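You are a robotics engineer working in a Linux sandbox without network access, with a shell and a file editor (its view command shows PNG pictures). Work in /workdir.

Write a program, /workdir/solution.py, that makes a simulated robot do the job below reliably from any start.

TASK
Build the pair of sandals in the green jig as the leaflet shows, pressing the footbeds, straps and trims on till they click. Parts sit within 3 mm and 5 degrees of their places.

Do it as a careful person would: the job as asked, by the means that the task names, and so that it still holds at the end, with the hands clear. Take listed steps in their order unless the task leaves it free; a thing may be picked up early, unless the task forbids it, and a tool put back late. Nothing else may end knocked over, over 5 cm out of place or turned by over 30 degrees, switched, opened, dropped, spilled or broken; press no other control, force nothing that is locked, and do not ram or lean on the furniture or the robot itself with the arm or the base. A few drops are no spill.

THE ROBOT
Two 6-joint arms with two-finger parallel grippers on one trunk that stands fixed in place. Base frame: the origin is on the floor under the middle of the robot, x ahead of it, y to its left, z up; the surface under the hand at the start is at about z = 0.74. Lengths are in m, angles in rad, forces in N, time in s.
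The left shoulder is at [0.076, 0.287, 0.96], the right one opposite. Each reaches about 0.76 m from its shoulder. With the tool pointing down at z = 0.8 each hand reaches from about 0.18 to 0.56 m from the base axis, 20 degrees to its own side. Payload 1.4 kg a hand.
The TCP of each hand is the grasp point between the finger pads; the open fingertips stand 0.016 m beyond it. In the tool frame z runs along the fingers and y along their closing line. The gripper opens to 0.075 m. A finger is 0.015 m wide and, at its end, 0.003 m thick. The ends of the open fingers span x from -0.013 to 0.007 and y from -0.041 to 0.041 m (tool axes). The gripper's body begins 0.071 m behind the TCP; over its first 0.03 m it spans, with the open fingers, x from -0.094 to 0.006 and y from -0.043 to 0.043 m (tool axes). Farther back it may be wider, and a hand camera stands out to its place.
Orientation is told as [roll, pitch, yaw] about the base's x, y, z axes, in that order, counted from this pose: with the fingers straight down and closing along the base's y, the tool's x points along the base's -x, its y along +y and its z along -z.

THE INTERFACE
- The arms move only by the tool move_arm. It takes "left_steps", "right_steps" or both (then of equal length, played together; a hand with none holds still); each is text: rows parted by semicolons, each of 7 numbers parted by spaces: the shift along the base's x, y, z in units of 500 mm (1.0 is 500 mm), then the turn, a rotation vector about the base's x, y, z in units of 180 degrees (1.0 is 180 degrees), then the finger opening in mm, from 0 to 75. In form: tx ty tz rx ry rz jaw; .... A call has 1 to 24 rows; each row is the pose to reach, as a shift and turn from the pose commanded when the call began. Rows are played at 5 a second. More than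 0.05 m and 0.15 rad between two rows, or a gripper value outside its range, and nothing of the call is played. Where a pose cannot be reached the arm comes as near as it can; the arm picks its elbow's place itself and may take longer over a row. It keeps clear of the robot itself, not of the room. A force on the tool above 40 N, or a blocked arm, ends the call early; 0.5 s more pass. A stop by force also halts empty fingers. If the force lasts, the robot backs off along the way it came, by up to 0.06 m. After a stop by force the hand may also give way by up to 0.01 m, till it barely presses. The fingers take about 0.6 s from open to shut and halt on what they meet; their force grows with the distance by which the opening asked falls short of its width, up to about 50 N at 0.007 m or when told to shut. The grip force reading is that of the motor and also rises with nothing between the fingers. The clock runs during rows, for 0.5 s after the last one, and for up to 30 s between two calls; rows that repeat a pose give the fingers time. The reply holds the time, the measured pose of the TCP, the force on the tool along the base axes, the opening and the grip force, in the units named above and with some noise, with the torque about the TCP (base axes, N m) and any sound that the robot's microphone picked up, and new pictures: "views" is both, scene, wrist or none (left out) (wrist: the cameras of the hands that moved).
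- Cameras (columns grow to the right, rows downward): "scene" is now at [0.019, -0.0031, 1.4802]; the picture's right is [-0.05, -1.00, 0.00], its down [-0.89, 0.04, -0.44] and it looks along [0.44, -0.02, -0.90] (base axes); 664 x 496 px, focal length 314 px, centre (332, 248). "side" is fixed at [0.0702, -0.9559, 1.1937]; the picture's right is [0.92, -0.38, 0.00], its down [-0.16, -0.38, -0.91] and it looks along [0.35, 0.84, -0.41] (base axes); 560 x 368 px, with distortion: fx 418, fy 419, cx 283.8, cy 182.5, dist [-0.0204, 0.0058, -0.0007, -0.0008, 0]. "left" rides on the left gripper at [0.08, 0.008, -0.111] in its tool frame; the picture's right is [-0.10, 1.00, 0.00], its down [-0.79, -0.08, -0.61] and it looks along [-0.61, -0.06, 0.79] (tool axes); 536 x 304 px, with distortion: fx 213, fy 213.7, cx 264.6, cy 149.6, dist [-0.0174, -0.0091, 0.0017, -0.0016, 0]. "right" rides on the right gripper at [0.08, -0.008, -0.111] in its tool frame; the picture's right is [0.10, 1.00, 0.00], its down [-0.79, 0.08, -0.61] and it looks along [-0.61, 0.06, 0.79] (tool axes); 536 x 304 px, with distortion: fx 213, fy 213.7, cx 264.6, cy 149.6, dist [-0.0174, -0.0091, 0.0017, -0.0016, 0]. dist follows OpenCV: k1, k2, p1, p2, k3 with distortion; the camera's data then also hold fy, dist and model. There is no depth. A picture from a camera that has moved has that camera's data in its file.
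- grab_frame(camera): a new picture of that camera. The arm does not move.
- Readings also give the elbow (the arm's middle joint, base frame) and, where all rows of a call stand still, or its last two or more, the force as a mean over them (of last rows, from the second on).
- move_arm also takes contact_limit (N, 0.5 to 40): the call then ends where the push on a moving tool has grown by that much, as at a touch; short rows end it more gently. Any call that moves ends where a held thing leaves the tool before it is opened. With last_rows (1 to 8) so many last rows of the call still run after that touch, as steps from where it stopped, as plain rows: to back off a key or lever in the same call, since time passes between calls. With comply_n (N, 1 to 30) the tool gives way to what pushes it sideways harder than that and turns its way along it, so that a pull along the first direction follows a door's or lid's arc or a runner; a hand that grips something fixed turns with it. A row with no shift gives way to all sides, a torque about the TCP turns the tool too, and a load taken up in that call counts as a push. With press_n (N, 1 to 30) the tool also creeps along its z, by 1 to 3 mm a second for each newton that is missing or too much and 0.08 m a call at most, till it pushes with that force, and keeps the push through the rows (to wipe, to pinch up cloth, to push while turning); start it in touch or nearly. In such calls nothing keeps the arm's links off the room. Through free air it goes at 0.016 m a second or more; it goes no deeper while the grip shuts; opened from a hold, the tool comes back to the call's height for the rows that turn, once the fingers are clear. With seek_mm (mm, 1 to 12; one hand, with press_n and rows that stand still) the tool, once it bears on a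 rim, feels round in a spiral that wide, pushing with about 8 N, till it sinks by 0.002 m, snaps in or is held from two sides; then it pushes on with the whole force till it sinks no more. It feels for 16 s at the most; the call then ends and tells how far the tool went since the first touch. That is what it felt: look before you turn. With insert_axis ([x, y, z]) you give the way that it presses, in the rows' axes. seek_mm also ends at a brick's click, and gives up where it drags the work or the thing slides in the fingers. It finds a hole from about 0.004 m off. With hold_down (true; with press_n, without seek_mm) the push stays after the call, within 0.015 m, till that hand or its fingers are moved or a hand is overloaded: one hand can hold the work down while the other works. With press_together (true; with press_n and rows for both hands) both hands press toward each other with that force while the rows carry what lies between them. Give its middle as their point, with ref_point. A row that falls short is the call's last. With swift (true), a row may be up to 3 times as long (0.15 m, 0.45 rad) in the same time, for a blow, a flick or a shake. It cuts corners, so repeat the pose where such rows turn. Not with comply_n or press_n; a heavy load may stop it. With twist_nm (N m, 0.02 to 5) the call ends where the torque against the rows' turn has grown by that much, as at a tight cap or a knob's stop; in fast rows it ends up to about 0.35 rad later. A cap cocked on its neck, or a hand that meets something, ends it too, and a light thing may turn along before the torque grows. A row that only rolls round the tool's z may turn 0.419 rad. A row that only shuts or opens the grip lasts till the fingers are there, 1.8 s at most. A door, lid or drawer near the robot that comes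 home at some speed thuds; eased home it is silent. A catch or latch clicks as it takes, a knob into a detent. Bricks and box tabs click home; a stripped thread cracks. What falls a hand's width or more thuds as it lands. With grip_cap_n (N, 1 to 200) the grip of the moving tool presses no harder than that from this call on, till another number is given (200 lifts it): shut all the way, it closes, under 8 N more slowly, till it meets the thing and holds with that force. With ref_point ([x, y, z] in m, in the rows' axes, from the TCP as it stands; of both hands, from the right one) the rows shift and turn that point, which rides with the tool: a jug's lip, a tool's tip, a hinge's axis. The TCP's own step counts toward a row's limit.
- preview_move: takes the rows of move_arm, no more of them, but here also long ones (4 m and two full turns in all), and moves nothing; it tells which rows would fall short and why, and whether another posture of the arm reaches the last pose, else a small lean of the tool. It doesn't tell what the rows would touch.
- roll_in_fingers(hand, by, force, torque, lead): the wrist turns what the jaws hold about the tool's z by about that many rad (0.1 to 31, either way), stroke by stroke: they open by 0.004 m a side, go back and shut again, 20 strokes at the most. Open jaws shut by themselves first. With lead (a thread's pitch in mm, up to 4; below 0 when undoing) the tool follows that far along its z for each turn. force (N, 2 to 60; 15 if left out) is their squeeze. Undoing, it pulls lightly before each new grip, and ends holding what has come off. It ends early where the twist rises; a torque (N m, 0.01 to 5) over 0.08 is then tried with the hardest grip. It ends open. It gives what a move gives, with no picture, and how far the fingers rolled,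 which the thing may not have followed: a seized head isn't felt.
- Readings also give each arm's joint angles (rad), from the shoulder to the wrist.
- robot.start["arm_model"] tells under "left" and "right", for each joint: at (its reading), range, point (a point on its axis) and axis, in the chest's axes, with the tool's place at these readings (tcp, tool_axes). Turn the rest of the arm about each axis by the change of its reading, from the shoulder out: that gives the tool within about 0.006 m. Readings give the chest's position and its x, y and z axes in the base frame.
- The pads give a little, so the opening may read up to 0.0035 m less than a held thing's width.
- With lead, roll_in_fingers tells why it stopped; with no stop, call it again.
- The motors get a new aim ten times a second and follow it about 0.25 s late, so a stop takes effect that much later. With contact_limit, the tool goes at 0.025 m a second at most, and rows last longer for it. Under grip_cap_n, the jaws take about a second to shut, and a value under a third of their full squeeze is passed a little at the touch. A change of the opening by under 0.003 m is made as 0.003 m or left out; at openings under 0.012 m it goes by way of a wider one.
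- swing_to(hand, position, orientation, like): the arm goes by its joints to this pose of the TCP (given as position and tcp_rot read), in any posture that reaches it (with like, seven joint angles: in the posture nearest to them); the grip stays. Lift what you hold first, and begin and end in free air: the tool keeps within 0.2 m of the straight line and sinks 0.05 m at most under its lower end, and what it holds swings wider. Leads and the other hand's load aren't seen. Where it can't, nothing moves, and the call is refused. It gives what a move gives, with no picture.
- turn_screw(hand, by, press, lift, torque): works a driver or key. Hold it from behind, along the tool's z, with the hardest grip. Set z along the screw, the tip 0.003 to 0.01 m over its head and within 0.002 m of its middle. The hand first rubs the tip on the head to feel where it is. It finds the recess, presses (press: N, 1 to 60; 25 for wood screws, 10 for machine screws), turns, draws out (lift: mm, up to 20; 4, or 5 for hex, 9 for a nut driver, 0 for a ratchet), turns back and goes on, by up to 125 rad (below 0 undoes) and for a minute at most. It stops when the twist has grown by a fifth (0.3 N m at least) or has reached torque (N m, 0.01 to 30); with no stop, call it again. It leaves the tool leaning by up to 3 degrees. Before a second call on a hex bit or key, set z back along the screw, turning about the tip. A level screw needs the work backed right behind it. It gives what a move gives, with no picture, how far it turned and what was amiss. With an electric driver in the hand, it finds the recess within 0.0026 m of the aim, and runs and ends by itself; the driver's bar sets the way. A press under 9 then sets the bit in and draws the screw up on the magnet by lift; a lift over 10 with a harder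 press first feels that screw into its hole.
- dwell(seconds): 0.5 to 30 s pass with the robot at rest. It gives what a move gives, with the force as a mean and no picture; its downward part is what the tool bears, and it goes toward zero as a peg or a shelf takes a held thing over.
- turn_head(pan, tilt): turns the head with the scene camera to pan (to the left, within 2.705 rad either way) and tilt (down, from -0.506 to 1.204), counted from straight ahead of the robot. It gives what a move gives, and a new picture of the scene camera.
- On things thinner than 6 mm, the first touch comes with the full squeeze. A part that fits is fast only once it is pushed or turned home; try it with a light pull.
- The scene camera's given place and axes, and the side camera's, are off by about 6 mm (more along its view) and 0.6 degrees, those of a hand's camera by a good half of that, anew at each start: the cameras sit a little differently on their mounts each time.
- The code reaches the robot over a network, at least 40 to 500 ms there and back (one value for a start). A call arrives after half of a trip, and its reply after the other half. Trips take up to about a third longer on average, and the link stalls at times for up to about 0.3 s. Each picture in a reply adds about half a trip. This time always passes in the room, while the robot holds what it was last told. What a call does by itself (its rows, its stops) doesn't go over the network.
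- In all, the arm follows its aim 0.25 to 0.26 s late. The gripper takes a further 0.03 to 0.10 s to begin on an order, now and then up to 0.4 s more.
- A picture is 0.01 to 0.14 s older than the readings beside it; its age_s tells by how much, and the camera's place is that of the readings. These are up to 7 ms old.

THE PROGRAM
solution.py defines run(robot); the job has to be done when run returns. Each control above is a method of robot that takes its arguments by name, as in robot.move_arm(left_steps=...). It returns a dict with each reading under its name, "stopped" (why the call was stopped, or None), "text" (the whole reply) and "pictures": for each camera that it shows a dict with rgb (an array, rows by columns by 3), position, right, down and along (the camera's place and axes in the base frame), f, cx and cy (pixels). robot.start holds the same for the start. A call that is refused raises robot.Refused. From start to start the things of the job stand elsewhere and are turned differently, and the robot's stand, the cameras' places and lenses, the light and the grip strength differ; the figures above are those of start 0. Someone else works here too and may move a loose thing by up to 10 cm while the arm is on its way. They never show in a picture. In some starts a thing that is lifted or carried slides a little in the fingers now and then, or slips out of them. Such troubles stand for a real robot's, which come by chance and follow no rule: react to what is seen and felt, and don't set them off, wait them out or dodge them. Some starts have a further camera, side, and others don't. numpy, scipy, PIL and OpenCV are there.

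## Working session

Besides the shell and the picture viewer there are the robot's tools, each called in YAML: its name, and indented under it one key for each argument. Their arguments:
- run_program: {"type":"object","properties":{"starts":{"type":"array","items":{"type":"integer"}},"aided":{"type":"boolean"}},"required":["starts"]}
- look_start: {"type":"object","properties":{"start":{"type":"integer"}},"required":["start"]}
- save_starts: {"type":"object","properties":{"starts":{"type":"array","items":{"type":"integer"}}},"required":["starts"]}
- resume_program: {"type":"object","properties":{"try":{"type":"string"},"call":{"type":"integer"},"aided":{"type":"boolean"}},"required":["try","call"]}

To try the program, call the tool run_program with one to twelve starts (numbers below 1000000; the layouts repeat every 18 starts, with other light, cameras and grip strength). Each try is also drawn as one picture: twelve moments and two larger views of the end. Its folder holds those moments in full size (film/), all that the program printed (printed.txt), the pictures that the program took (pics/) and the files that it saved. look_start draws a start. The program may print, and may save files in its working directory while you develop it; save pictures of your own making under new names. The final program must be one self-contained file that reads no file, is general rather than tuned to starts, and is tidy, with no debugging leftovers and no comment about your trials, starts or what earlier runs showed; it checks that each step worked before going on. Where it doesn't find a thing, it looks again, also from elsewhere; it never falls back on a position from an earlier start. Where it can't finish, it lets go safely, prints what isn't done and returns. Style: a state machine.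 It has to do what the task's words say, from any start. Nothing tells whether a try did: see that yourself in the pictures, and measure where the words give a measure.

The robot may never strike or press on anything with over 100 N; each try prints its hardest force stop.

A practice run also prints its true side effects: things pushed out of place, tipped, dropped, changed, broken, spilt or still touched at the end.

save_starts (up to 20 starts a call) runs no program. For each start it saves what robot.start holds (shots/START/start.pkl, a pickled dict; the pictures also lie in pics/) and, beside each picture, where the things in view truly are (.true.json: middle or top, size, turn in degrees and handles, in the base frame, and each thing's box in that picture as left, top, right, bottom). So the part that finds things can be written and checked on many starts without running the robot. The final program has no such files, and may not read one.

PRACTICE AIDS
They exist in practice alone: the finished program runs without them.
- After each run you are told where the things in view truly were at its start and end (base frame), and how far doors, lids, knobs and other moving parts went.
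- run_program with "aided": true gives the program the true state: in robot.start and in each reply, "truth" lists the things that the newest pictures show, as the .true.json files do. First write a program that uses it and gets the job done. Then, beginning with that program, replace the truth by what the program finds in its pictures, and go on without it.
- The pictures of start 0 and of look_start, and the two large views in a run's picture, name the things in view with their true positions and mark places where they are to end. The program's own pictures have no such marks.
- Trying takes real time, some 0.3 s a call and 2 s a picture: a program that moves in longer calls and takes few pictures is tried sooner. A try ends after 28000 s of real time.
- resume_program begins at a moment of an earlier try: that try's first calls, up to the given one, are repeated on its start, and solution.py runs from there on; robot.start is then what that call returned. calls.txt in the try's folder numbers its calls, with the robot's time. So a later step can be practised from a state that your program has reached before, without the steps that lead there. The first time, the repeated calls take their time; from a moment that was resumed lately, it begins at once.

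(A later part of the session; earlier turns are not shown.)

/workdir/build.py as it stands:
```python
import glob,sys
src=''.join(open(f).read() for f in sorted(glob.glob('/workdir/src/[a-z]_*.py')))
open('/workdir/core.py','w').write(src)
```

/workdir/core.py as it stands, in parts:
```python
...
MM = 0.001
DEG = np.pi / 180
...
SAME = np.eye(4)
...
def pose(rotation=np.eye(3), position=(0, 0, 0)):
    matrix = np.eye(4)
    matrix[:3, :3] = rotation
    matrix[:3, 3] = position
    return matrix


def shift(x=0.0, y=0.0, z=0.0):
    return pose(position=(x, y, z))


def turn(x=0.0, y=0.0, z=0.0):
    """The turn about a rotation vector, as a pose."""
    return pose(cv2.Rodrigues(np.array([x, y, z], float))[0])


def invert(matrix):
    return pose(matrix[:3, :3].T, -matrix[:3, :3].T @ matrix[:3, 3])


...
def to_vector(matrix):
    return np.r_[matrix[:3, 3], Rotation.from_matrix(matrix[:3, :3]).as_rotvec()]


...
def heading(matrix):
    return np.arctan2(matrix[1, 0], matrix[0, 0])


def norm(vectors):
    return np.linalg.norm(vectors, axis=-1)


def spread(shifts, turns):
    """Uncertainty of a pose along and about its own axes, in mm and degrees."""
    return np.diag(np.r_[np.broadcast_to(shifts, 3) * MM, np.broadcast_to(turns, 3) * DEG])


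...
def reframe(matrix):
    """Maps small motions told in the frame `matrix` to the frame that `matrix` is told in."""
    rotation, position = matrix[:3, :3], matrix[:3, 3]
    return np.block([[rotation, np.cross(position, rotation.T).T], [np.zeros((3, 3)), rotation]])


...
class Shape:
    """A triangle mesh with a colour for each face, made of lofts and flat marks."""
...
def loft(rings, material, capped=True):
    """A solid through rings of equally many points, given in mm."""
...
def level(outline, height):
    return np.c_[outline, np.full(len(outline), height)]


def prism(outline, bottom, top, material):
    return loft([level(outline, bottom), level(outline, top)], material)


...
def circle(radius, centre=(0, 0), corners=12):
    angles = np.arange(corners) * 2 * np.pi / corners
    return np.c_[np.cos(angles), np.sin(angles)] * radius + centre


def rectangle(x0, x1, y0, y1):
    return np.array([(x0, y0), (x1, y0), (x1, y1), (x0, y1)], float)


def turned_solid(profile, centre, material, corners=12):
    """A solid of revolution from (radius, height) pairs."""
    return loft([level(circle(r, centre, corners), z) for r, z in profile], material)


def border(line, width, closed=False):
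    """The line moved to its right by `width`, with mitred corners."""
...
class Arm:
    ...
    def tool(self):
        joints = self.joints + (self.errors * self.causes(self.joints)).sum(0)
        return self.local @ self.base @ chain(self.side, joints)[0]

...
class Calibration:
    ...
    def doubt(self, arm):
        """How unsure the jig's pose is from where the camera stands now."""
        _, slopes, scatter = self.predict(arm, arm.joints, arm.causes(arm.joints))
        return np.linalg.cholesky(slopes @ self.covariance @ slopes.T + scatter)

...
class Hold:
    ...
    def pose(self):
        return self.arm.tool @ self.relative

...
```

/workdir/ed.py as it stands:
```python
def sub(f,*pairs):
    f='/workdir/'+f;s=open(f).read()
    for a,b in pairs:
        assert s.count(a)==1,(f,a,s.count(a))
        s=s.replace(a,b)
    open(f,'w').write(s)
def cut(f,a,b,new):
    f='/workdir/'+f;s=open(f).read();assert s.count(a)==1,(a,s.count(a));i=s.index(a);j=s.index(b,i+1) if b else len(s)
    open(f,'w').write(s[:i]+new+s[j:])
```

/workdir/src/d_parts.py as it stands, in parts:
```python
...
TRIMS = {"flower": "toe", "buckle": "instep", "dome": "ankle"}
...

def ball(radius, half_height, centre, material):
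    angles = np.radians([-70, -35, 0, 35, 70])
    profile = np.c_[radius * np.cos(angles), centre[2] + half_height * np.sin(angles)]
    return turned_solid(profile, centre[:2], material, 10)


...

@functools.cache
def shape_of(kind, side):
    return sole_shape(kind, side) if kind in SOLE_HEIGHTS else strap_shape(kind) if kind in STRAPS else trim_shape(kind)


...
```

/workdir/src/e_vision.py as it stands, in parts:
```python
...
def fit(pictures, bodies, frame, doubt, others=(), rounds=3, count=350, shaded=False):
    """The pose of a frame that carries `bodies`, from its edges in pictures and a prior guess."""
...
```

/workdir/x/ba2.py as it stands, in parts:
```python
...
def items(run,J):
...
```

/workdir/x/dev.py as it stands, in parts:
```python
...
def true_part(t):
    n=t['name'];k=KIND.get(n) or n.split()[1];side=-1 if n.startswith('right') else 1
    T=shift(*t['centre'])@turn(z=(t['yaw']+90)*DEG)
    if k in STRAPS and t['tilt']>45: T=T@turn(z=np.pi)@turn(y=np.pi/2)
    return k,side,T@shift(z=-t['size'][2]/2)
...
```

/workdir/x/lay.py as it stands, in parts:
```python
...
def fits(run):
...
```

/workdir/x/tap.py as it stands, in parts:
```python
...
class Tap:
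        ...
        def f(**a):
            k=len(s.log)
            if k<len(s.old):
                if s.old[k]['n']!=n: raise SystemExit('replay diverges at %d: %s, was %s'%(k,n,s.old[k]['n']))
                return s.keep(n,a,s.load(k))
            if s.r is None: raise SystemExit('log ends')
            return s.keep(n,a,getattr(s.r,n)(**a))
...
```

View /workdir/v/a.png

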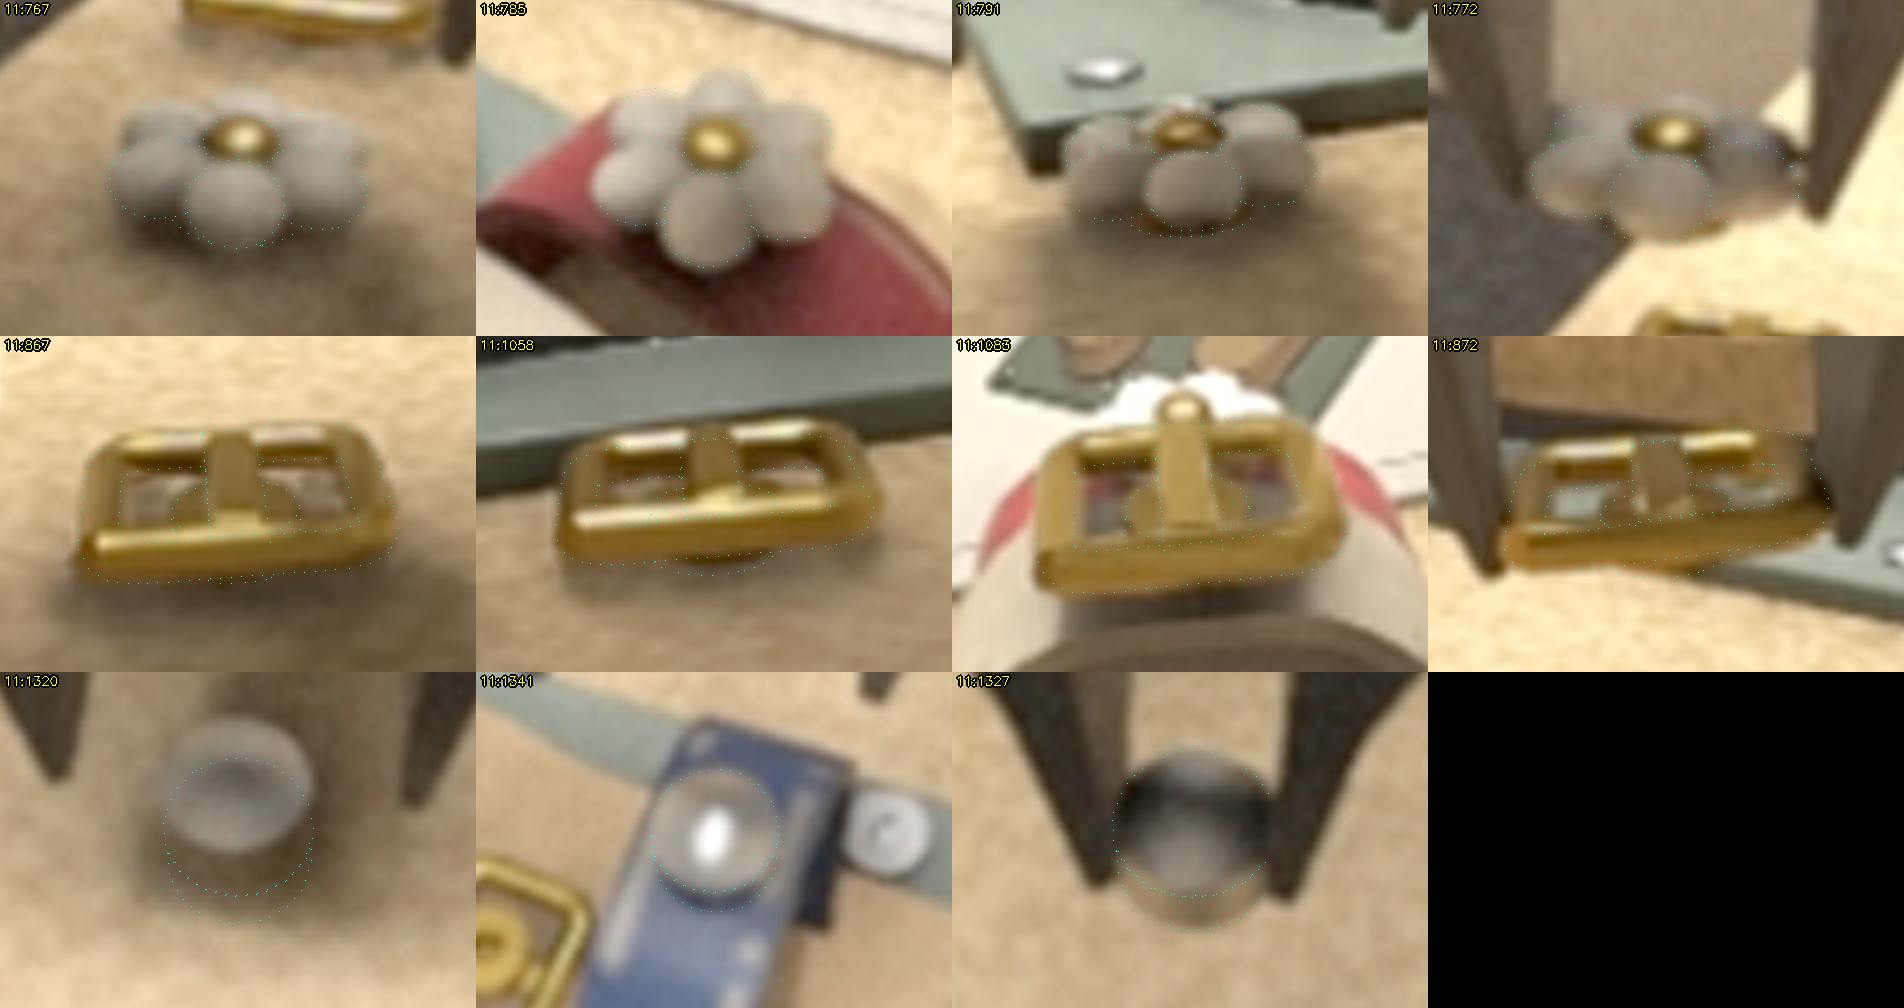

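```bash
cd /workdir; python3 - <<'E'
from ed import *
cut('src/d_parts.py','def ball(','@functools.cache','''def egg(radii, distance, height, angle, material):
    """An ellipsoid at some distance from the z axis."""
    axes = turn(z=angle)[:2, :2]
    return loft([level((circle(1.03 * np.cos(rise), corners=10) * radii[:2] + (distance, 0)) @ axes.T,
                       height + 1.03 * radii[2] * np.sin(rise)) for rise in np.radians([-70, -35, 0, 35, 70])], material)


def trim_shape(kind):
    if kind == "flower":
        petals = [egg((5.5, 4.7, 3.55), 8.5, 5.5, angle, "petal") for angle in np.radians(range(30, 360, 60))]
        return Shape([*petals, prism(circle(7), 0, 5.5, "brass"), egg((3.9, 3.9, 2.2), 0, 7.8, 0, "brass")])
    if kind == "buckle":
        corners = np.array([(1, 1), (-1, 1), (-1, -1), (1, -1)]) * (8.1, 9.8)
        path = np.vstack([circle(4.4, corner)[(3 * k + np.arange(4)) % 12] for k, corner in enumerate(corners)])
        rings = [level(border(path, 2 * np.sin(angle), True), 6.3 - 2 * np.cos(angle)) for angle in np.linspace(0, 2 * np.pi, 9)]
        return Shape([loft(rings, "brass", False), prism(circle(6.9), 0, 5.1, "brass"),
                      prism(rectangle(-12.5, 12.5, -2.9, 2.9), 5.1, 8.5, "brass")], "brass")
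    angles = np.radians([0, 15, 30, 45, 60, 72, 84])
    profile = [(7.6, 0), (7.6, 6.2), *np.c_[7.9 * np.cos(angles), 6.3 + 5.9 * np.sin(angles)]]
    return Shape([turned_solid(profile, (0, 0), "steel", 16)], "steel")


''')
E
python3 build.py; cd x; cat > g3.py <<'E'
from ba2 import *
I=items('027_start11',shift(.55,-.03,.748));rng=np.random.default_rng(0)
for opt in sys.argv[1:]:
  kw={};exec(opt,core.__dict__,kw);print(opt)
  for k in TRIMS:
    S=shape_of(k,1);res=[]
    for b in [b for b in I if b['k']==k]:
        P=b['P'];ray=b['T'][:3,3]-P.pose[:3,3];ray/=norm(ray);row=[]
        for off in(-4,4):
            T=shift(*(ray*off+rng.normal(size=3)*.7)*MM)@b['T'];f=fit([P],[(S,SAME)],T,spread(4,2.5),b['others'],rounds=5,**kw)
            e=(f.pose[:3,3]-b['T'][:3,3])*1000;row.append([e@ray,norm(e-(e@ray)*ray),f.support,norm(ray@f.pose[:3,:3]@f.doubt[:3])*1000,to_vector(invert(b['T'])@f.pose)[5]/DEG])
        res.append(row)
    res=np.array(res);print(k,'along: mean',res[...,0].mean(0),'sd',res[...,0].std(0),'across',np.percentile(res[...,1],(50,90)),'sup',np.percentile(res[...,2],(5,50)),'own sd %.1f'%res[...,3].mean(),'yaw',res[...,4].std().round(1))
E
OMP_NUM_THREADS=1 python3 g3.py shaded=True shaded=False
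```

```text
shaded=True
flower along: mean [-4.22  2.78] sd [1.84 1.6 ] across [0.75 1.49] sup [0.6  0.69] own sd 2.6 yaw 0.6
buckle along: mean [-1.84  2.99] sd [1.21 1.67] across [0.67 1.36] sup [0.65 0.7 ] own sd 1.9 yaw 0.8
dome along: mean [-3.44  4.  ] sd [0.77 1.05] across [0.91 4.07] sup [0.5  0.67] own sd 2.5 yaw 0.0
shaded=False
flower along: mean [-3.98  2.48] sd [0.88 1.01] across [1.02 1.41] sup [0.41 0.49] own sd 3.0 yaw 0.2
buckle along: mean [-2.66  1.99] sd [1.02 1.22] across [0.63 1.29] sup [0.4  0.49] own sd 2.2 yaw 0.4
dome along: mean [-3.97  3.3 ] sd [0.54 0.98] across [0.63 3.2 ] sup [0.15 0.32] own sd 3.3 yaw 0.0
```

```bash
cd /workdir/x; cat > g4.py <<'E'
from ba2 import *
F=fits('027_start11');J=shift(.55,-.03,.748)
for d in F:
    if d.who=='find_in_hand' and d.kind in('flower','buckle') and (d.call<890 or d.call>1060):
        P=d.picture;t=[t for t in d.truth if true_part(t)[0]==d.kind];t=min(t,key=lambda t:norm(np.array(t['centre'])-(J@invert(d.jig)@d.pose)[:3,3]))
        rel=invert(d.tool)@d.pose;D=reframe(invert(rel))@reframe(shift(z=.012))@spread((3,.7,3),(3,7,3));f=fit([P],d.bodies,d.pose,D,d.others,rounds=6,shaded=True)
        n=f.pose[:3,2];y=d.tool[:3,1];x=np.cross(y,(0,0,1))
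        print(d.call,d.kind,'true tilt',t['tilt'],'yaw',t['yaw'],'| fit pitch %.1f roll %.1f yaw %.1f sup %.2f'%(np.degrees(n@x),np.degrees(n@y),(np.degrees(heading(f.pose))+30)%60-30,f.support),'sd',norm(f.doubt[3:])/DEG)
E
OMP_NUM_THREADS=1 python3 g4.py
```

```text
772 flower true tilt 0 yaw 105.0 | fit pitch 0.2 roll 0.6 yaw 13.0 sup 0.72 sd [1.67 1.12 1.59]
772 flower true tilt 0 yaw 105.0 | fit pitch -1.3 roll 2.7 yaw 12.2 sup 0.73 sd [1.38 1.16 1.54]
775 flower true tilt 4 yaw 31.0 | fit pitch 7.3 roll 0.9 yaw -1.7 sup 0.77 sd [1.46 1.03 1.59]
777 flower true tilt 4 yaw 31.0 | fit pitch 6.2 roll 0.8 yaw -1.4 sup 0.77 sd [1.44 1.01 1.54]
796 flower true tilt 0 yaw -70.0 | fit pitch 1.1 roll 0.4 yaw 18.4 sup 0.73 sd [1.44 1.48 1.58]
796 flower true tilt 0 yaw -70.0 | fit pitch 3.3 roll -0.2 yaw 17.9 sup 0.72 sd [1.47 1.46 1.77]
799 flower true tilt 8 yaw -89.0 | fit pitch -6.3 roll 0.3 yaw -1.3 sup 0.73 sd [1.23 1.37 1.67]
802 flower true tilt 8 yaw -89.0 | fit pitch -6.1 roll 0.2 yaw -1.3 sup 0.69 sd [1.45 1.39 1.75]
807 flower true tilt 8 yaw -88.0 | fit pitch -3.7 roll 0.9 yaw -0.7 sup 0.74 sd [1.68 1.73 2.02]
810 flower true tilt 8 yaw -88.0 | fit pitch -5.9 roll 0.1 yaw -0.3 sup 0.76 sd [1.18 1.3  1.74]
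812 flower true tilt 8 yaw -88.0 | fit pitch -7.0 roll 0.0 yaw -0.6 sup 0.77 sd [1.25 1.27 1.68]
815 flower true tilt 8 yaw -88.0 | fit pitch -3.9 roll 0.9 yaw -0.8 sup 0.73 sd [1.77 1.76 2.05]
818 flower true tilt 8 yaw -88.0 | fit pitch -6.0 roll -0.2 yaw -0.5 sup 0.77 sd [1.21 1.27 1.74]
821 flower true tilt 8 yaw -88.0 | fit pitch -5.9 roll 0.3 yaw -0.4 sup 0.72 sd [1.43 1.37 1.72]
824 flower true tilt 9 yaw -88.0 | fit pitch -4.3 roll 1.4 yaw 0.1 sup 0.75 sd [1.86 1.83 2.43]
827 flower true tilt 8 yaw -89.0 | fit pitch -6.2 roll 0.1 yaw -0.5 sup 0.74 sd [1.2  1.28 1.69]
830 flower true tilt 8 yaw -89.0 | fit pitch -6.6 roll 0.5 yaw -1.7 sup 0.69 sd [1.51 1.41 1.64]
833 flower true tilt 9 yaw -88.0 | fit pitch -4.0 roll 1.5 yaw -0.8 sup 0.72 sd [1.92 1.8  2.22]
834 flower true tilt 9 yaw -88.0 | fit pitch 5.7 roll 0.5 yaw 0.1 sup 0.45 sd [1.64 2.19 2.58]
834 flower true tilt 9 yaw -88.0 | fit pitch 12.2 roll 2.9 yaw -0.6 sup 0.38 sd [2.23 1.97 1.76]
872 buckle true tilt 0 yaw -142.0 | fit pitch -1.1 roll 1.3 yaw 5.0 sup 0.69 sd [0.81 0.73 1.22]
872 buckle true tilt 0 yaw -142.0 | fit pitch -2.2 roll 1.3 yaw 4.2 sup 0.72 sd [0.85 0.75 1.07]
875 buckle true tilt 2 yaw -86.0 | fit pitch -4.2 roll 1.1 yaw -0.3 sup 0.70 sd [0.9  0.79 1.32]
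878 buckle true tilt 2 yaw -87.0 | fit pitch -3.4 roll 0.9 yaw -0.4 sup 0.72 sd [0.81 0.76 1.24]
881 buckle true tilt 2 yaw -87.0 | fit pitch 2.4 roll 2.1 yaw 0.4 sup 0.65 sd [1.02 0.7  1.36]
884 buckle true tilt 1 yaw -87.0 | fit pitch 2.7 roll 0.9 yaw -0.4 sup 0.64 sd [0.92 0.64 1.41]
886 buckle true tilt 2 yaw -87.0 | fit pitch 0.4 roll 0.7 yaw 0.3 sup 0.68 sd [0.91 0.75 1.31]
889 buckle true tilt 2 yaw -87.0 | fit pitch -2.1 roll -0.4 yaw -1.3 sup 0.67 sd [0.93 0.8  1.33]
1063 buckle true tilt 0 yaw 170.0 | fit pitch 1.7 roll 0.8 yaw 18.7 sup 0.66 sd [0.82 0.63 1.83]
1063 buckle true tilt 0 yaw 170.0 | fit pitch -5.0 roll 1.2 yaw 15.3 sup 0.71 sd [0.86 0.7  1.77]
1066 buckle true tilt 2 yaw -87.0 | fit pitch -1.7 roll 0.5 yaw -0.1 sup 0.76 sd [0.75 0.57 1.9 ]
1069 buckle true tilt 2 yaw -86.0 | fit pitch -0.6 roll 0.6 yaw 0.9 sup 0.78 sd [0.69 0.55 1.47]
1074 buckle true tilt 1 yaw -87.0 | fit pitch 0.4 roll 1.1 yaw -0.4 sup 0.76 sd [0.7  0.54 1.45]
1095 buckle true tilt 0 yaw 8.0 | fit pitch -0.8 roll 1.3 yaw -22.4 sup 0.71 sd [0.85 0.79 1.12]
1095 buckle true tilt 0 yaw 8.0 | fit pitch -2.8 roll 0.1 yaw -19.9 sup 0.67 sd [0.97 0.9  1.25]
1098 buckle true tilt 5 yaw -94.0 | fit pitch 1.7 roll 0.0 yaw -4.2 sup 0.65 sd [1.   0.82 1.15]
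1100 buckle true tilt 5 yaw -94.0 | fit pitch 2.0 roll -0.1 yaw -3.2 sup 0.67 sd [0.95 0.81 1.14]
1103 buckle true tilt 6 yaw -94.0 | fit pitch 1.6 roll -0.2 yaw -2.9 sup 0.67 sd [1.06 0.85 1.21]
```

```bash
cd /workdir && ls && wc -l src/*.py && cat mk.sh && cat ed.py && cat build.py
```

```text
ba1.pkl
ba2.pkl
build.py
core.py
ed.py
k1.py
k2.py
k3.py
k4.py
mk.sh
mont.py
pics
runs
shots
show.py
solution.py
src
start0
v
views.pkl
x
    92 src/a_geometry.py
    70 src/b_kinematics.py
   111 src/c_mesh.py
   150 src/d_parts.py
   280 src/e_vision.py
   188 src/f_finder.py
   285 src/g_arm.py
   160 src/h_space.py
   278 src/i_plan.py
   206 src/j_world.py
   454 src/k_states.py
  2274 total
#!/bin/bash
# mk.sh ['extra python'] : development build of solution.py
cd /workdir; python3 build.py; (cat core.py x/tap.py; echo "$1") > solution.py; python3 -m pyflakes core.py 2>/dev/null; python3 -c "import solution"
def sub(f,*pairs):
    f='/workdir/'+f;s=open(f).read()
    for a,b in pairs:
        assert s.count(a)==1,(f,a,s.count(a))
        s=s.replace(a,b)
    open(f,'w').write(s)
def cut(f,a,b,new):
    f='/workdir/'+f;s=open(f).read();assert s.count(a)==1,(a,s.count(a));i=s.index(a);j=s.index(b,i+1) if b else len(s)
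    open(f,'w').write(s[:i]+new+s[j:])
import glob,sys
src=''.join(open(f).read() for f in sorted(glob.glob('/workdir/src/[a-z]_*.py')))
open('/workdir/core.py','w').write(src)
```

```bash
cd /workdir && cat src/k_states.py
```

```text
# ---------------------------------------------------------------- the job

HOVER = shift(z=Space.HOVER)
ENTRIES = {"outsole": 5, "cork": 26, "footbed": 6} | dict.fromkeys(STRAPS, TAB) | dict.fromkeys(TRIMS, POST)
SNAPPING = KINDS[2:]
LEANING, PUSHES = 6, (11, 16, 22, 28, 34)


class Assembly:
    """The state machine. Each state is a method that acts, checks, and returns the next state."""

    PATIENCE = 8

    def __init__(self, robot):
        self.rig = Rig(robot)
        self.pilot, self.arms = Pilot(self.rig), self.rig.arms
        self.place = self.spots = self.unseen = self.arm = self.part = self.side = self.pick = self.step = None
        self.early, self.taboos = False, []
        self.setbacks = self.looks = self.misses = self.pushes = self.snaps = 0

    def run(self):
        state = self.survey
        while state:
            try:
                state = state()
            except (Trouble, self.rig.robot.Refused) as trouble:
                print(f"Setback: {trouble}")
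                self.setbacks += 1
                state = None if state == self.finish else self.finish if self.setbacks > self.PATIENCE else self.recover
        self.report()

    @property
    def hold(self):
        return self.pilot.hold

    @property
    def goal(self):
        return self.place.place_of(self.part.kind, self.side)

    @property
    def snapped(self):
        return self.rig.snaps > self.snaps

    def space(self, without, finished=False):
        """The room for the hands as it is, or as it will be once the straps stand on the sandals."""
        return Space(self.arms, self.place.terrain(without, (*SOLE_HEIGHTS, *STRAPS) if finished else None), self.taboos)

    def planner(self, grasps=None):
        part = self.part
        held = [self.hold.grasp._replace(tool=invert(self.hold.relative), cost=np.inf)] if self.hold else []
        return Planner(self.space([part], self.early), self.place.bench, part, self.goal,
                       grasps or grasps_of(*part.identity) + held)

    def travel(self, arm, tool):
        """Moves one hand far; the other one makes room unless it holds the part."""
        self.pilot.terrain = self.place.terrain()
        if not (self.hold and self.hold.arm is not arm):
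            self.pilot.park(self.arms[-arm.side])
        self.pilot.travel(arm, tool)

    # -- getting to know the bench

    def survey(self):
        for arm in self.arms.values():
            arm.find_fingers(self.rig.look(arm))
            self.pilot.park(arm)
        for pan, tilt in ((0.0, 1.0), (0.1, 0.9), (-0.1, 1.1)):
            picture = Picture(self.rig.call("turn_head", pan=pan, tilt=tilt)["pictures"]["scene"])
            jig = find_jig(picture)
            if jig is not None:
                self.place = Workplace(self.arms, picture, jig)
                self.place.observe(picture, tiles(picture))
                return self.calibrate
        raise Trouble("the jig is not to be seen")

    def calibrate(self):
        """Each hand looks at the jig from the postures that tell the most about its arm's errors."""
        calibration = self.place.calibration
        for arm in self.arms.values():
            for view in range(10):
                done = sum(sighting[0] is arm for sighting in calibration.sightings)
                if done == 6:
                    break
                self.pilot.terrain = self.place.terrain()
                marks = apply(self.place.jig, level(circle(0.11, corners=16), 0))
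                tools, shown = self.pilot.outlooks(arm, marks, 0.02 if done else 0.045)
                best = np.argsort(-shown.sum(1))[:40 if done else 1]
                self.travel(arm, max(tools[best], key=lambda tool: calibration.gain(arm, arm.rough_joints(tool))))
                self.place.locate(arm, self.rig.look(arm))
            else:
                raise Trouble(f"the {arm.name} camera does not find the jig")
        self.place.loose = []
        self.place.map_bench(self.overview())
        self.widen_search()
        return self.search

    def overview(self):
        """Parks the arms, and looks over the whole bench with the head."""
        for arm in self.arms.values():
            self.pilot.park(arm)
        picture = Picture(self.rig.robot.grab_frame(camera="scene")["pictures"]["scene"])
        doubt = reframe(invert(self.place.jig) @ picture.pose) @ spread((5, 5, 8), 0.5)
        found = hunt(picture, self.place.work(), self.place.jig, doubt, 0.6, tries=10)
        if found.support > 0.4:
            picture.pose = self.place.jig @ invert(found.pose) @ picture.pose
        self.place.observe(picture, tiles(picture))
        return picture

    def widen_search(self, lost=None):
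        """Weighs each spot of the bench by how likely an unseen part lies there."""
        self.spots = Terrain.grid()[64:300:8, 100:620:8].reshape(-1, 3)
        x, y = apply(invert(self.place.jig), self.spots)[:, :2].T
        self.unseen = np.where((abs(y) < 0.62) & (x > -0.27) & (x < 0.2), np.where(x < -0.03, 1, 0.2), 0)
        self.unseen[(abs(x) < 0.13) & (abs(y) < 0.12)] = 0
        self.unseen *= np.where(abs(y) < 0.45, 1, 0.3)
        if lost is not None:
            self.unseen = self.unseen * 0.1 + np.exp(-(norm(self.spots - lost) / 0.1) ** 2)
        self.looks = 0

    def search(self):
        """Looks with the hands' cameras where nothing has been seen closely, till all parts are known."""
        if not self.place.missing() or self.looks >= 12:
            return self.choose
        self.looks += 1
        self.pilot.terrain = self.place.terrain()
        options = []
        for arm in self.arms.values():
            tools, shown = self.pilot.outlooks(arm, self.spots, 0.03)
            gains = shown @ self.unseen * (1 if arm.side in self.pilot.parked else 1.5)
            options.append((gains.max(), arm, tools[gains.argmax()], shown[gains.argmax()]))
        _, arm, tool, shown = max(options, key=lambda option: option[0])
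        arm.jaw = WIDEST
        self.travel(arm, tool)
        picture = self.rig.look(arm).without(arm.fingers)
        self.place.observe(picture, tiles(picture), self.place.missing())
        self.unseen[shown] *= 0.1
        return self.search

    # -- fetching a part

    def choose(self):
        """Takes the next step of the leaflet, with the part and the sandal that are easiest."""
        kinds = [kind for kind in KINDS if any(kind not in built for built in self.place.built.values())]
        if not kinds:
            return self.finish
        for self.part, self.side, self.early, way in self.options(kinds[0]):
            self.pick = way(self.planner())
            if self.pick:
                self.arm = self.pick.arm
                return self.approach
        self.overview()
        self.widen_search()
        raise Trouble(f"no {kinds[0]} is found within reach")

    def options(self, kind):
        """What may be done next, the most pressing first: part, sandal, whether it is too early, and the way to plan."""
        due = [(part, side) for part in self.place.loose if part.kind == kind or {part.kind, kind} <= set(TRIMS)
               for side in self.place.sides_for(part)]
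        due.sort(key=lambda option: (not self.place.on_jig(option[0]), KINDS.index(option[0].kind),
                                     option[0] is not self.part, option[1] != getattr(self.arm, "side", 1)))
        if kind not in TRIMS:
            later = self.space(self.place.loose, finished=True)
            for part in self.place.loose:
                if part.kind in TRIMS and not np.isfinite(later.takings(part.pose, grasps_of(*part.identity))).any():
                    yield part, self.place.sides_for(part)[0], True, lambda plan: plan.early_pick(self.space([plan.part]))
        yield from ((part, side, False, Planner.best_pick) for part, side in due)
        yield from ((part, side, False, Planner.best_drag) for part, side in due if kind in ("cork", "footbed"))

    def approach(self):
        """Hovers over the part, and makes sure that it lies there as thought."""
        arm, expected, grasp = self.arm, self.part, self.pick.grasp
        arm.jaw = grasp.opening
        self.travel(arm, HOVER @ expected.pose @ grasp.tool)
        picture = self.rig.look(arm).without(arm.fingers)
        found = [part for part in self.place.observe(picture, expected.centre[None, :2])
                 if part.identity == expected.identity and part.overlaps(expected)]
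        if not found:
            self.taboos.append((arm.side, expected.pose @ grasp.tool))
            self.lose(expected.centre)
            self.place.observe(picture, tiles(picture), [expected.identity])
            raise Trouble(f"the {expected.kind} is not where it was seen")
        self.part = found[0]
        change = misfit(expected.kind, expected.pose, self.part.pose)
        if norm(change[:3]) > 0.008 or norm(change[3:]) > 6 * DEG:
            return self.choose
        self.part.pose = expected.pose @ from_vector(change)
        return self.drag if self.pick.slide else self.take

    def lose(self, where):
        self.place.forget(self.part)
        self.pilot.hold = None
        self.widen_search(where)

    def drag(self):
        """Draws a part nearer with the fingertips on its top."""
        arm, tool = self.arm, self.part.pose @ self.pick.grasp.tool
        self.rig.steer(arm, shift(z=6 * MM) @ tool, 3 * MM, 3 * MM)
        self.rig.stroke(arm, tool, np.linspace(0, self.pick.slide, 20), LEANING)
        way = offset(tool, arm.tool)
        self.rig.glide(arm, HOVER @ arm.tool, 0.015)
        self.part.pose = shift(*way[:2]) @ self.part.pose
        self.setbacks += 1
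        return self.choose

    def take(self):
        arm, part, grasp = self.arm, self.part, self.pick.grasp
        self.rig.steer(arm, shift(z=0.018) @ part.pose @ grasp.tool, across=2 * MM, upright=4 * MM)
        doubt = upright_spread(part.pose, (2, 2, 1), (0.5, 0.5, 2))
        found = fit([self.rig.look(arm)], [(part.shape, SAME)], part.pose, doubt, arm.fingers + self.place.work(self.place.jig))
        lying = found.pose if found.support > 0.4 else part.pose
        self.lower(arm, lying @ grasp.tool)
        self.close(arm, grasp, lying)
        self.rig.glide(arm, HOVER @ arm.tool, 0.015)
        return self.inspect

    def lower(self, arm, tool):
        self.rig.glide(arm, tool, 0.006, free=False)
        for _ in range(2):
            miss = offset(arm.tool, tool)
            if norm(miss[:2]) > 1.8 * MM or miss[2] < -1 * MM:
                self.rig.sweep(arm, [arm.aim + arm.joints_for(tool) - arm.joints])

    def close(self, arm, grasp, placement):
        """Shuts the fingers on the part, gently at first, as they draw it to their middle."""
        relative = invert(arm.tool) @ placement
        self.taboos.append((arm.side, placement @ grasp.tool))
        self.rig.grip(arm, 0, 10)
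        self.rig.grip(arm, 0)
        self.place.forget(self.part)
        self.pilot.hold = Hold(arm, self.part.shape, grasp, shift(y=-(relative @ grasp.tool)[1, 3]) @ relative)

    def still_held(self):
        width = self.hold.grasp.width
        return max(width - 8 * MM, 0.6 * MM) < self.hold.arm.opening < width + 6 * MM

    def find_in_hand(self, picture, doubt, others=(), tries=0):
        hold = self.hold
        bodies, others = [(hold.shape, SAME)], hold.arm.fingers + list(others)
        found = fit([picture], bodies, hold.pose, doubt, others)
        if tries and found.support < 0.55:
            found = max(found, hunt(picture, bodies, hold.pose, 3 * doubt, 0.6, others, tries), key=lambda one: one.support)
        if found.support > 0.3:
            hold.relative = invert(hold.arm.tool) @ found.pose
        return found.support > 0.3

    def inspect(self):
        """Finds how the part sits in the fingers, and plans the way on from there."""
        hold = self.hold
        doubt = reframe(invert(hold.relative)) @ spread((2, 0.7, 2), (1.5, 4, 2))
        if not self.still_held() or not self.find_in_hand(self.rig.look(hold.arm), doubt, tries=15):
            self.put_aside()
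            raise Trouble(f"the {self.part.kind} is not held as it should be")
        self.step = self.planner().next_step(hold.arm.side, self.early)
        if self.step is None:
            self.put_aside()
            raise Trouble(f"there is no way to go on with the {self.part.kind}")
        self.misses, self.pushes, self.snaps = 0, 0, self.rig.snaps
        return {"fit": self.align, "rest": self.rest, "pass": self.hand_over}[self.step.action]

    def put_aside(self):
        """Sets whatever is between the fingers down on a bare spot, and lets go."""
        arm, hold = self.hold.arm, self.hold
        tool = self.planner().last_resort(arm, hold.pose) if arm.opening > 0.6 * MM else None
        if tool is not None:
            self.travel(arm, HOVER @ tool)
            self.rig.glide(arm, tool, 0.01, free=False)
        self.lose(hold.pose[:3, 3])
        self.let_go(arm, hold.grasp.opening)

    def let_go(self, arm, opening):
        arm.load = np.zeros(6)
        self.rig.grip(arm, opening)
        self.pilot.hold = None
        self.rig.glide(arm, HOVER @ arm.tool, 0.01)

    # -- changing the grasp

    def rest(self):
        hold, spot = self.hold, self.step.pose
        self.travel(hold.arm, HOVER @ spot @ invert(hold.relative))
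        self.find_in_hand(self.rig.look(hold.arm), spread(1, 1.5))
        self.rig.glide(hold.arm, shift(z=0.01) @ spot @ invert(hold.relative))
        self.rig.glide(hold.arm, shift(z=-3 * MM) @ spot @ invert(hold.relative), 0.005, free=False)
        self.let_go(hold.arm, hold.grasp.opening)
        self.part = Part(self.part.kind, self.part.side, spot, self.part.score, 2 * MM)
        self.place.loose.append(self.part)
        return self.choose

    def hand_over(self):
        hold, grasp = self.hold, self.step.grasp
        giver, taker = hold.arm, self.arms[-hold.arm.side]
        self.travel(giver, self.step.pose @ invert(hold.relative))
        self.find_in_hand(self.rig.look(giver), spread(1, 1.5))
        taker.jaw = grasp.opening
        self.travel(taker, hold.pose @ grasp.tool @ shift(z=-Space.HOVER))
        offered = [(hold.shape, SAME), *fingers(invert(hold.relative), giver.opening)]
        seen = hunt(self.rig.look(taker), offered, hold.pose, spread(4, 2), 0.6, taker.fingers, 10)
        if seen.support < 0.3:
            raise Trouble(f"the {taker.name} hand does not see the {self.part.kind} in the other one")
        self.rig.steer(taker, seen.pose @ grasp.tool @ shift(z=-0.025), 2 * MM, 3 * MM)
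        seen = fit([self.rig.look(taker)], offered, seen.pose, spread(1.5, 1), taker.fingers)
        self.rig.steer(taker, seen.pose @ grasp.tool, 1.5 * MM, 1.5 * MM, pace=0.008)
        self.close(taker, grasp, seen.pose)
        self.arm = taker
        if not self.still_held():
            self.pilot.hold = hold
            self.rig.grip(taker, grasp.opening)
            self.rig.glide(taker, taker.tool @ shift(z=-Space.HOVER), 0.01)
            raise Trouble(f"the {taker.name} hand has missed the {self.part.kind}")
        self.rig.grip(giver, hold.grasp.opening)
        self.rig.glide(giver, giver.tool @ shift(z=-Space.HOVER), 0.012)
        self.pilot.park(giver)
        return self.inspect

    # -- building it in

    def over(self, height):
        """The tool's pose that holds the part this many mm over its place."""
        goal = min(self.goal @ symmetries(self.part.kind), key=lambda pose_: abs(pose_ - self.step.pose)[:3, :3].sum())
        return shift(z=height * MM) @ goal @ invert(self.hold.relative)

    def measure(self):
        """Finds hand, sandal and held part in one picture; returns how the part stands to its place."""
        hold = self.hold
        picture = self.rig.look(hold.arm)
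        self.place.locate(hold.arm, picture, [(hold.shape, hold.relative)])
        if self.place.built[self.side]:
            self.place.find_sandal(picture, self.side, [hold.body, *hold.arm.fingers])
        self.find_in_hand(picture, spread(0.8, 1.2), self.place.work(self.place.jig))
        return misfit(self.part.kind, self.goal, hold.pose)

    def align(self):
        arm, entry = self.hold.arm, ENTRIES[self.part.kind]
        if not self.misses:
            self.travel(arm, self.over(entry + 35))
        self.rig.steer(arm, self.over(entry + 13), 3 * MM, 4 * MM)
        self.measure()
        self.rig.steer(arm, self.over(entry + 5), 1.5 * MM, 2.5 * MM)
        self.measure()
        self.rig.steer(arm, self.over(entry + 3), 0.8 * MM, 2.5 * MM)
        return self.insert

    def insert(self):
        arm, kind = self.hold.arm, self.part.kind
        self.rig.feel_around(arm, self.over(ENTRIES[kind]), (5 if kind in ("cork", "footbed", *STRAPS) else 3.5) * MM)
        if not self.snapped and self.measure()[2] > (ENTRIES[kind] - 2.2) * MM:
            self.misses += 1
            if self.misses > 3:
                raise Trouble(f"the {kind} does not go into its place")
            self.rig.glide(arm, self.over(ENTRIES[kind] + 13), 0.005, free=False)
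            return self.align
        if kind in SNAPPING:
            return self.press
        self.rig.glide(arm, self.over(-4), 0.004, free=False)
        return self.release

    def push_home(self, arm):
        """Pushes in short strokes, harder each time, till the part snaps in or the arm can do no more."""
        anchor = arm.tool
        try:
            self.rig.bear_down(arm, anchor, LEANING)
            for force in PUSHES:
                if not self.snapped:
                    self.rig.bear_down(arm, anchor, force, LEANING)
            self.rig.bear_down(arm, anchor, 0.5)
        except Trouble:
            self.rig.take_stock(arm)

    def press(self):
        self.push_home(self.hold.arm)
        return self.release

    def release(self):
        hold = self.hold
        self.part = Part(*self.part.identity, hold.pose, 1, 1 * MM)
        self.place.loose.append(self.part)
        self.let_go(hold.arm, hold.grasp.loosened)
        return self.verify

    def find_in_place(self):
        """Finds the part that has been let go on its sandal; returns whether it did."""
        arm, part = self.arm, self.part
        picture = self.rig.look(arm)
        self.place.locate(arm, picture, [(part.shape, invert(arm.tool) @ self.goal)])
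        found = hunt(picture, [(part.shape, SAME)], self.goal, spread(2, 2), 0.6, arm.fingers + self.place.work(self.place.jig), 8)
        part.pose = found.pose
        return found.support > 0.3

    def verify(self):
        """Looks whether the part sits in its place; one that has not snapped in is pushed again."""
        part, seen = self.part, self.find_in_place()
        miss = misfit(part.kind, self.goal, part.pose)
        if not self.snapped and (not seen or norm(miss[:2]) > 2.5 * MM or miss[2] > 4 * MM or norm(miss[3:5]) > 4 * DEG):
            if not seen:
                self.lose(part.centre)
            raise Trouble(f"the {part.kind} does not sit in its place")
        if part.kind in SNAPPING and not self.snapped:
            return self.push
        if part.kind == "outsole":
            self.place.outsoles[self.side] = self.place.outsoles[self.side] @ from_vector(miss * (1, 1, 0, 0, 0, 1))
        self.place.forget(part)
        self.place.built[self.side].append(part.kind)
        self.setbacks, self.taboos = 0, []
        return self.search

    def push(self):
        """Pushes a part home with the fingertips, in the posture in which an arm is strongest."""
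        pick = self.planner(touches_of(*self.part.identity)).best_push()
        self.pushes += 1
        if not pick or self.pushes > 2:
            raise Trouble(f"the {self.part.kind} has not snapped in")
        self.arm = arm = pick.arm
        arm.jaw = pick.grasp.opening
        self.taboos.append((arm.side, self.goal @ pick.grasp.tool))
        self.travel(arm, HOVER @ self.goal @ pick.grasp.tool)
        self.rig.steer(arm, shift(z=0.018) @ self.goal @ pick.grasp.tool, 2 * MM, 3 * MM)
        tool = (self.part.pose if self.find_in_place() else self.goal) @ pick.grasp.tool
        self.rig.steer(arm, shift(z=5 * MM) @ tool, 0.8 * MM, 2.5 * MM)
        self.rig.stroke(arm, tool, [0], 2.5)
        self.push_home(arm)
        self.let_go(arm, arm.jaw)
        return self.verify

    # -- trouble, and the end

    def recover(self):
        for arm in self.arms.values():
            if arm.adrift:
                self.rig.take_stock(arm)
                self.rig.glide(arm, shift(z=0.03) @ arm.tool, 0.01, free=False)
        if self.place is None:
            return self.survey
        if self.unseen is None:
            return self.calibrate
        return self.inspect if self.hold else self.search

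    def finish(self):
        if self.hold:
            self.put_aside()
        if self.place:
            self.pilot.terrain = self.place.terrain()
        for arm in self.arms.values():
            self.pilot.park(arm)

    def report(self):
        left = [f"{NAMES[side]} {kind}" for kind in KINDS for side in SIDES
                if not self.place or kind not in self.place.built[side]]
        print("Not built in: " + ", ".join(left) if left else "Both sandals are built.")


def run(robot):
    Assembly(robot).run()
```

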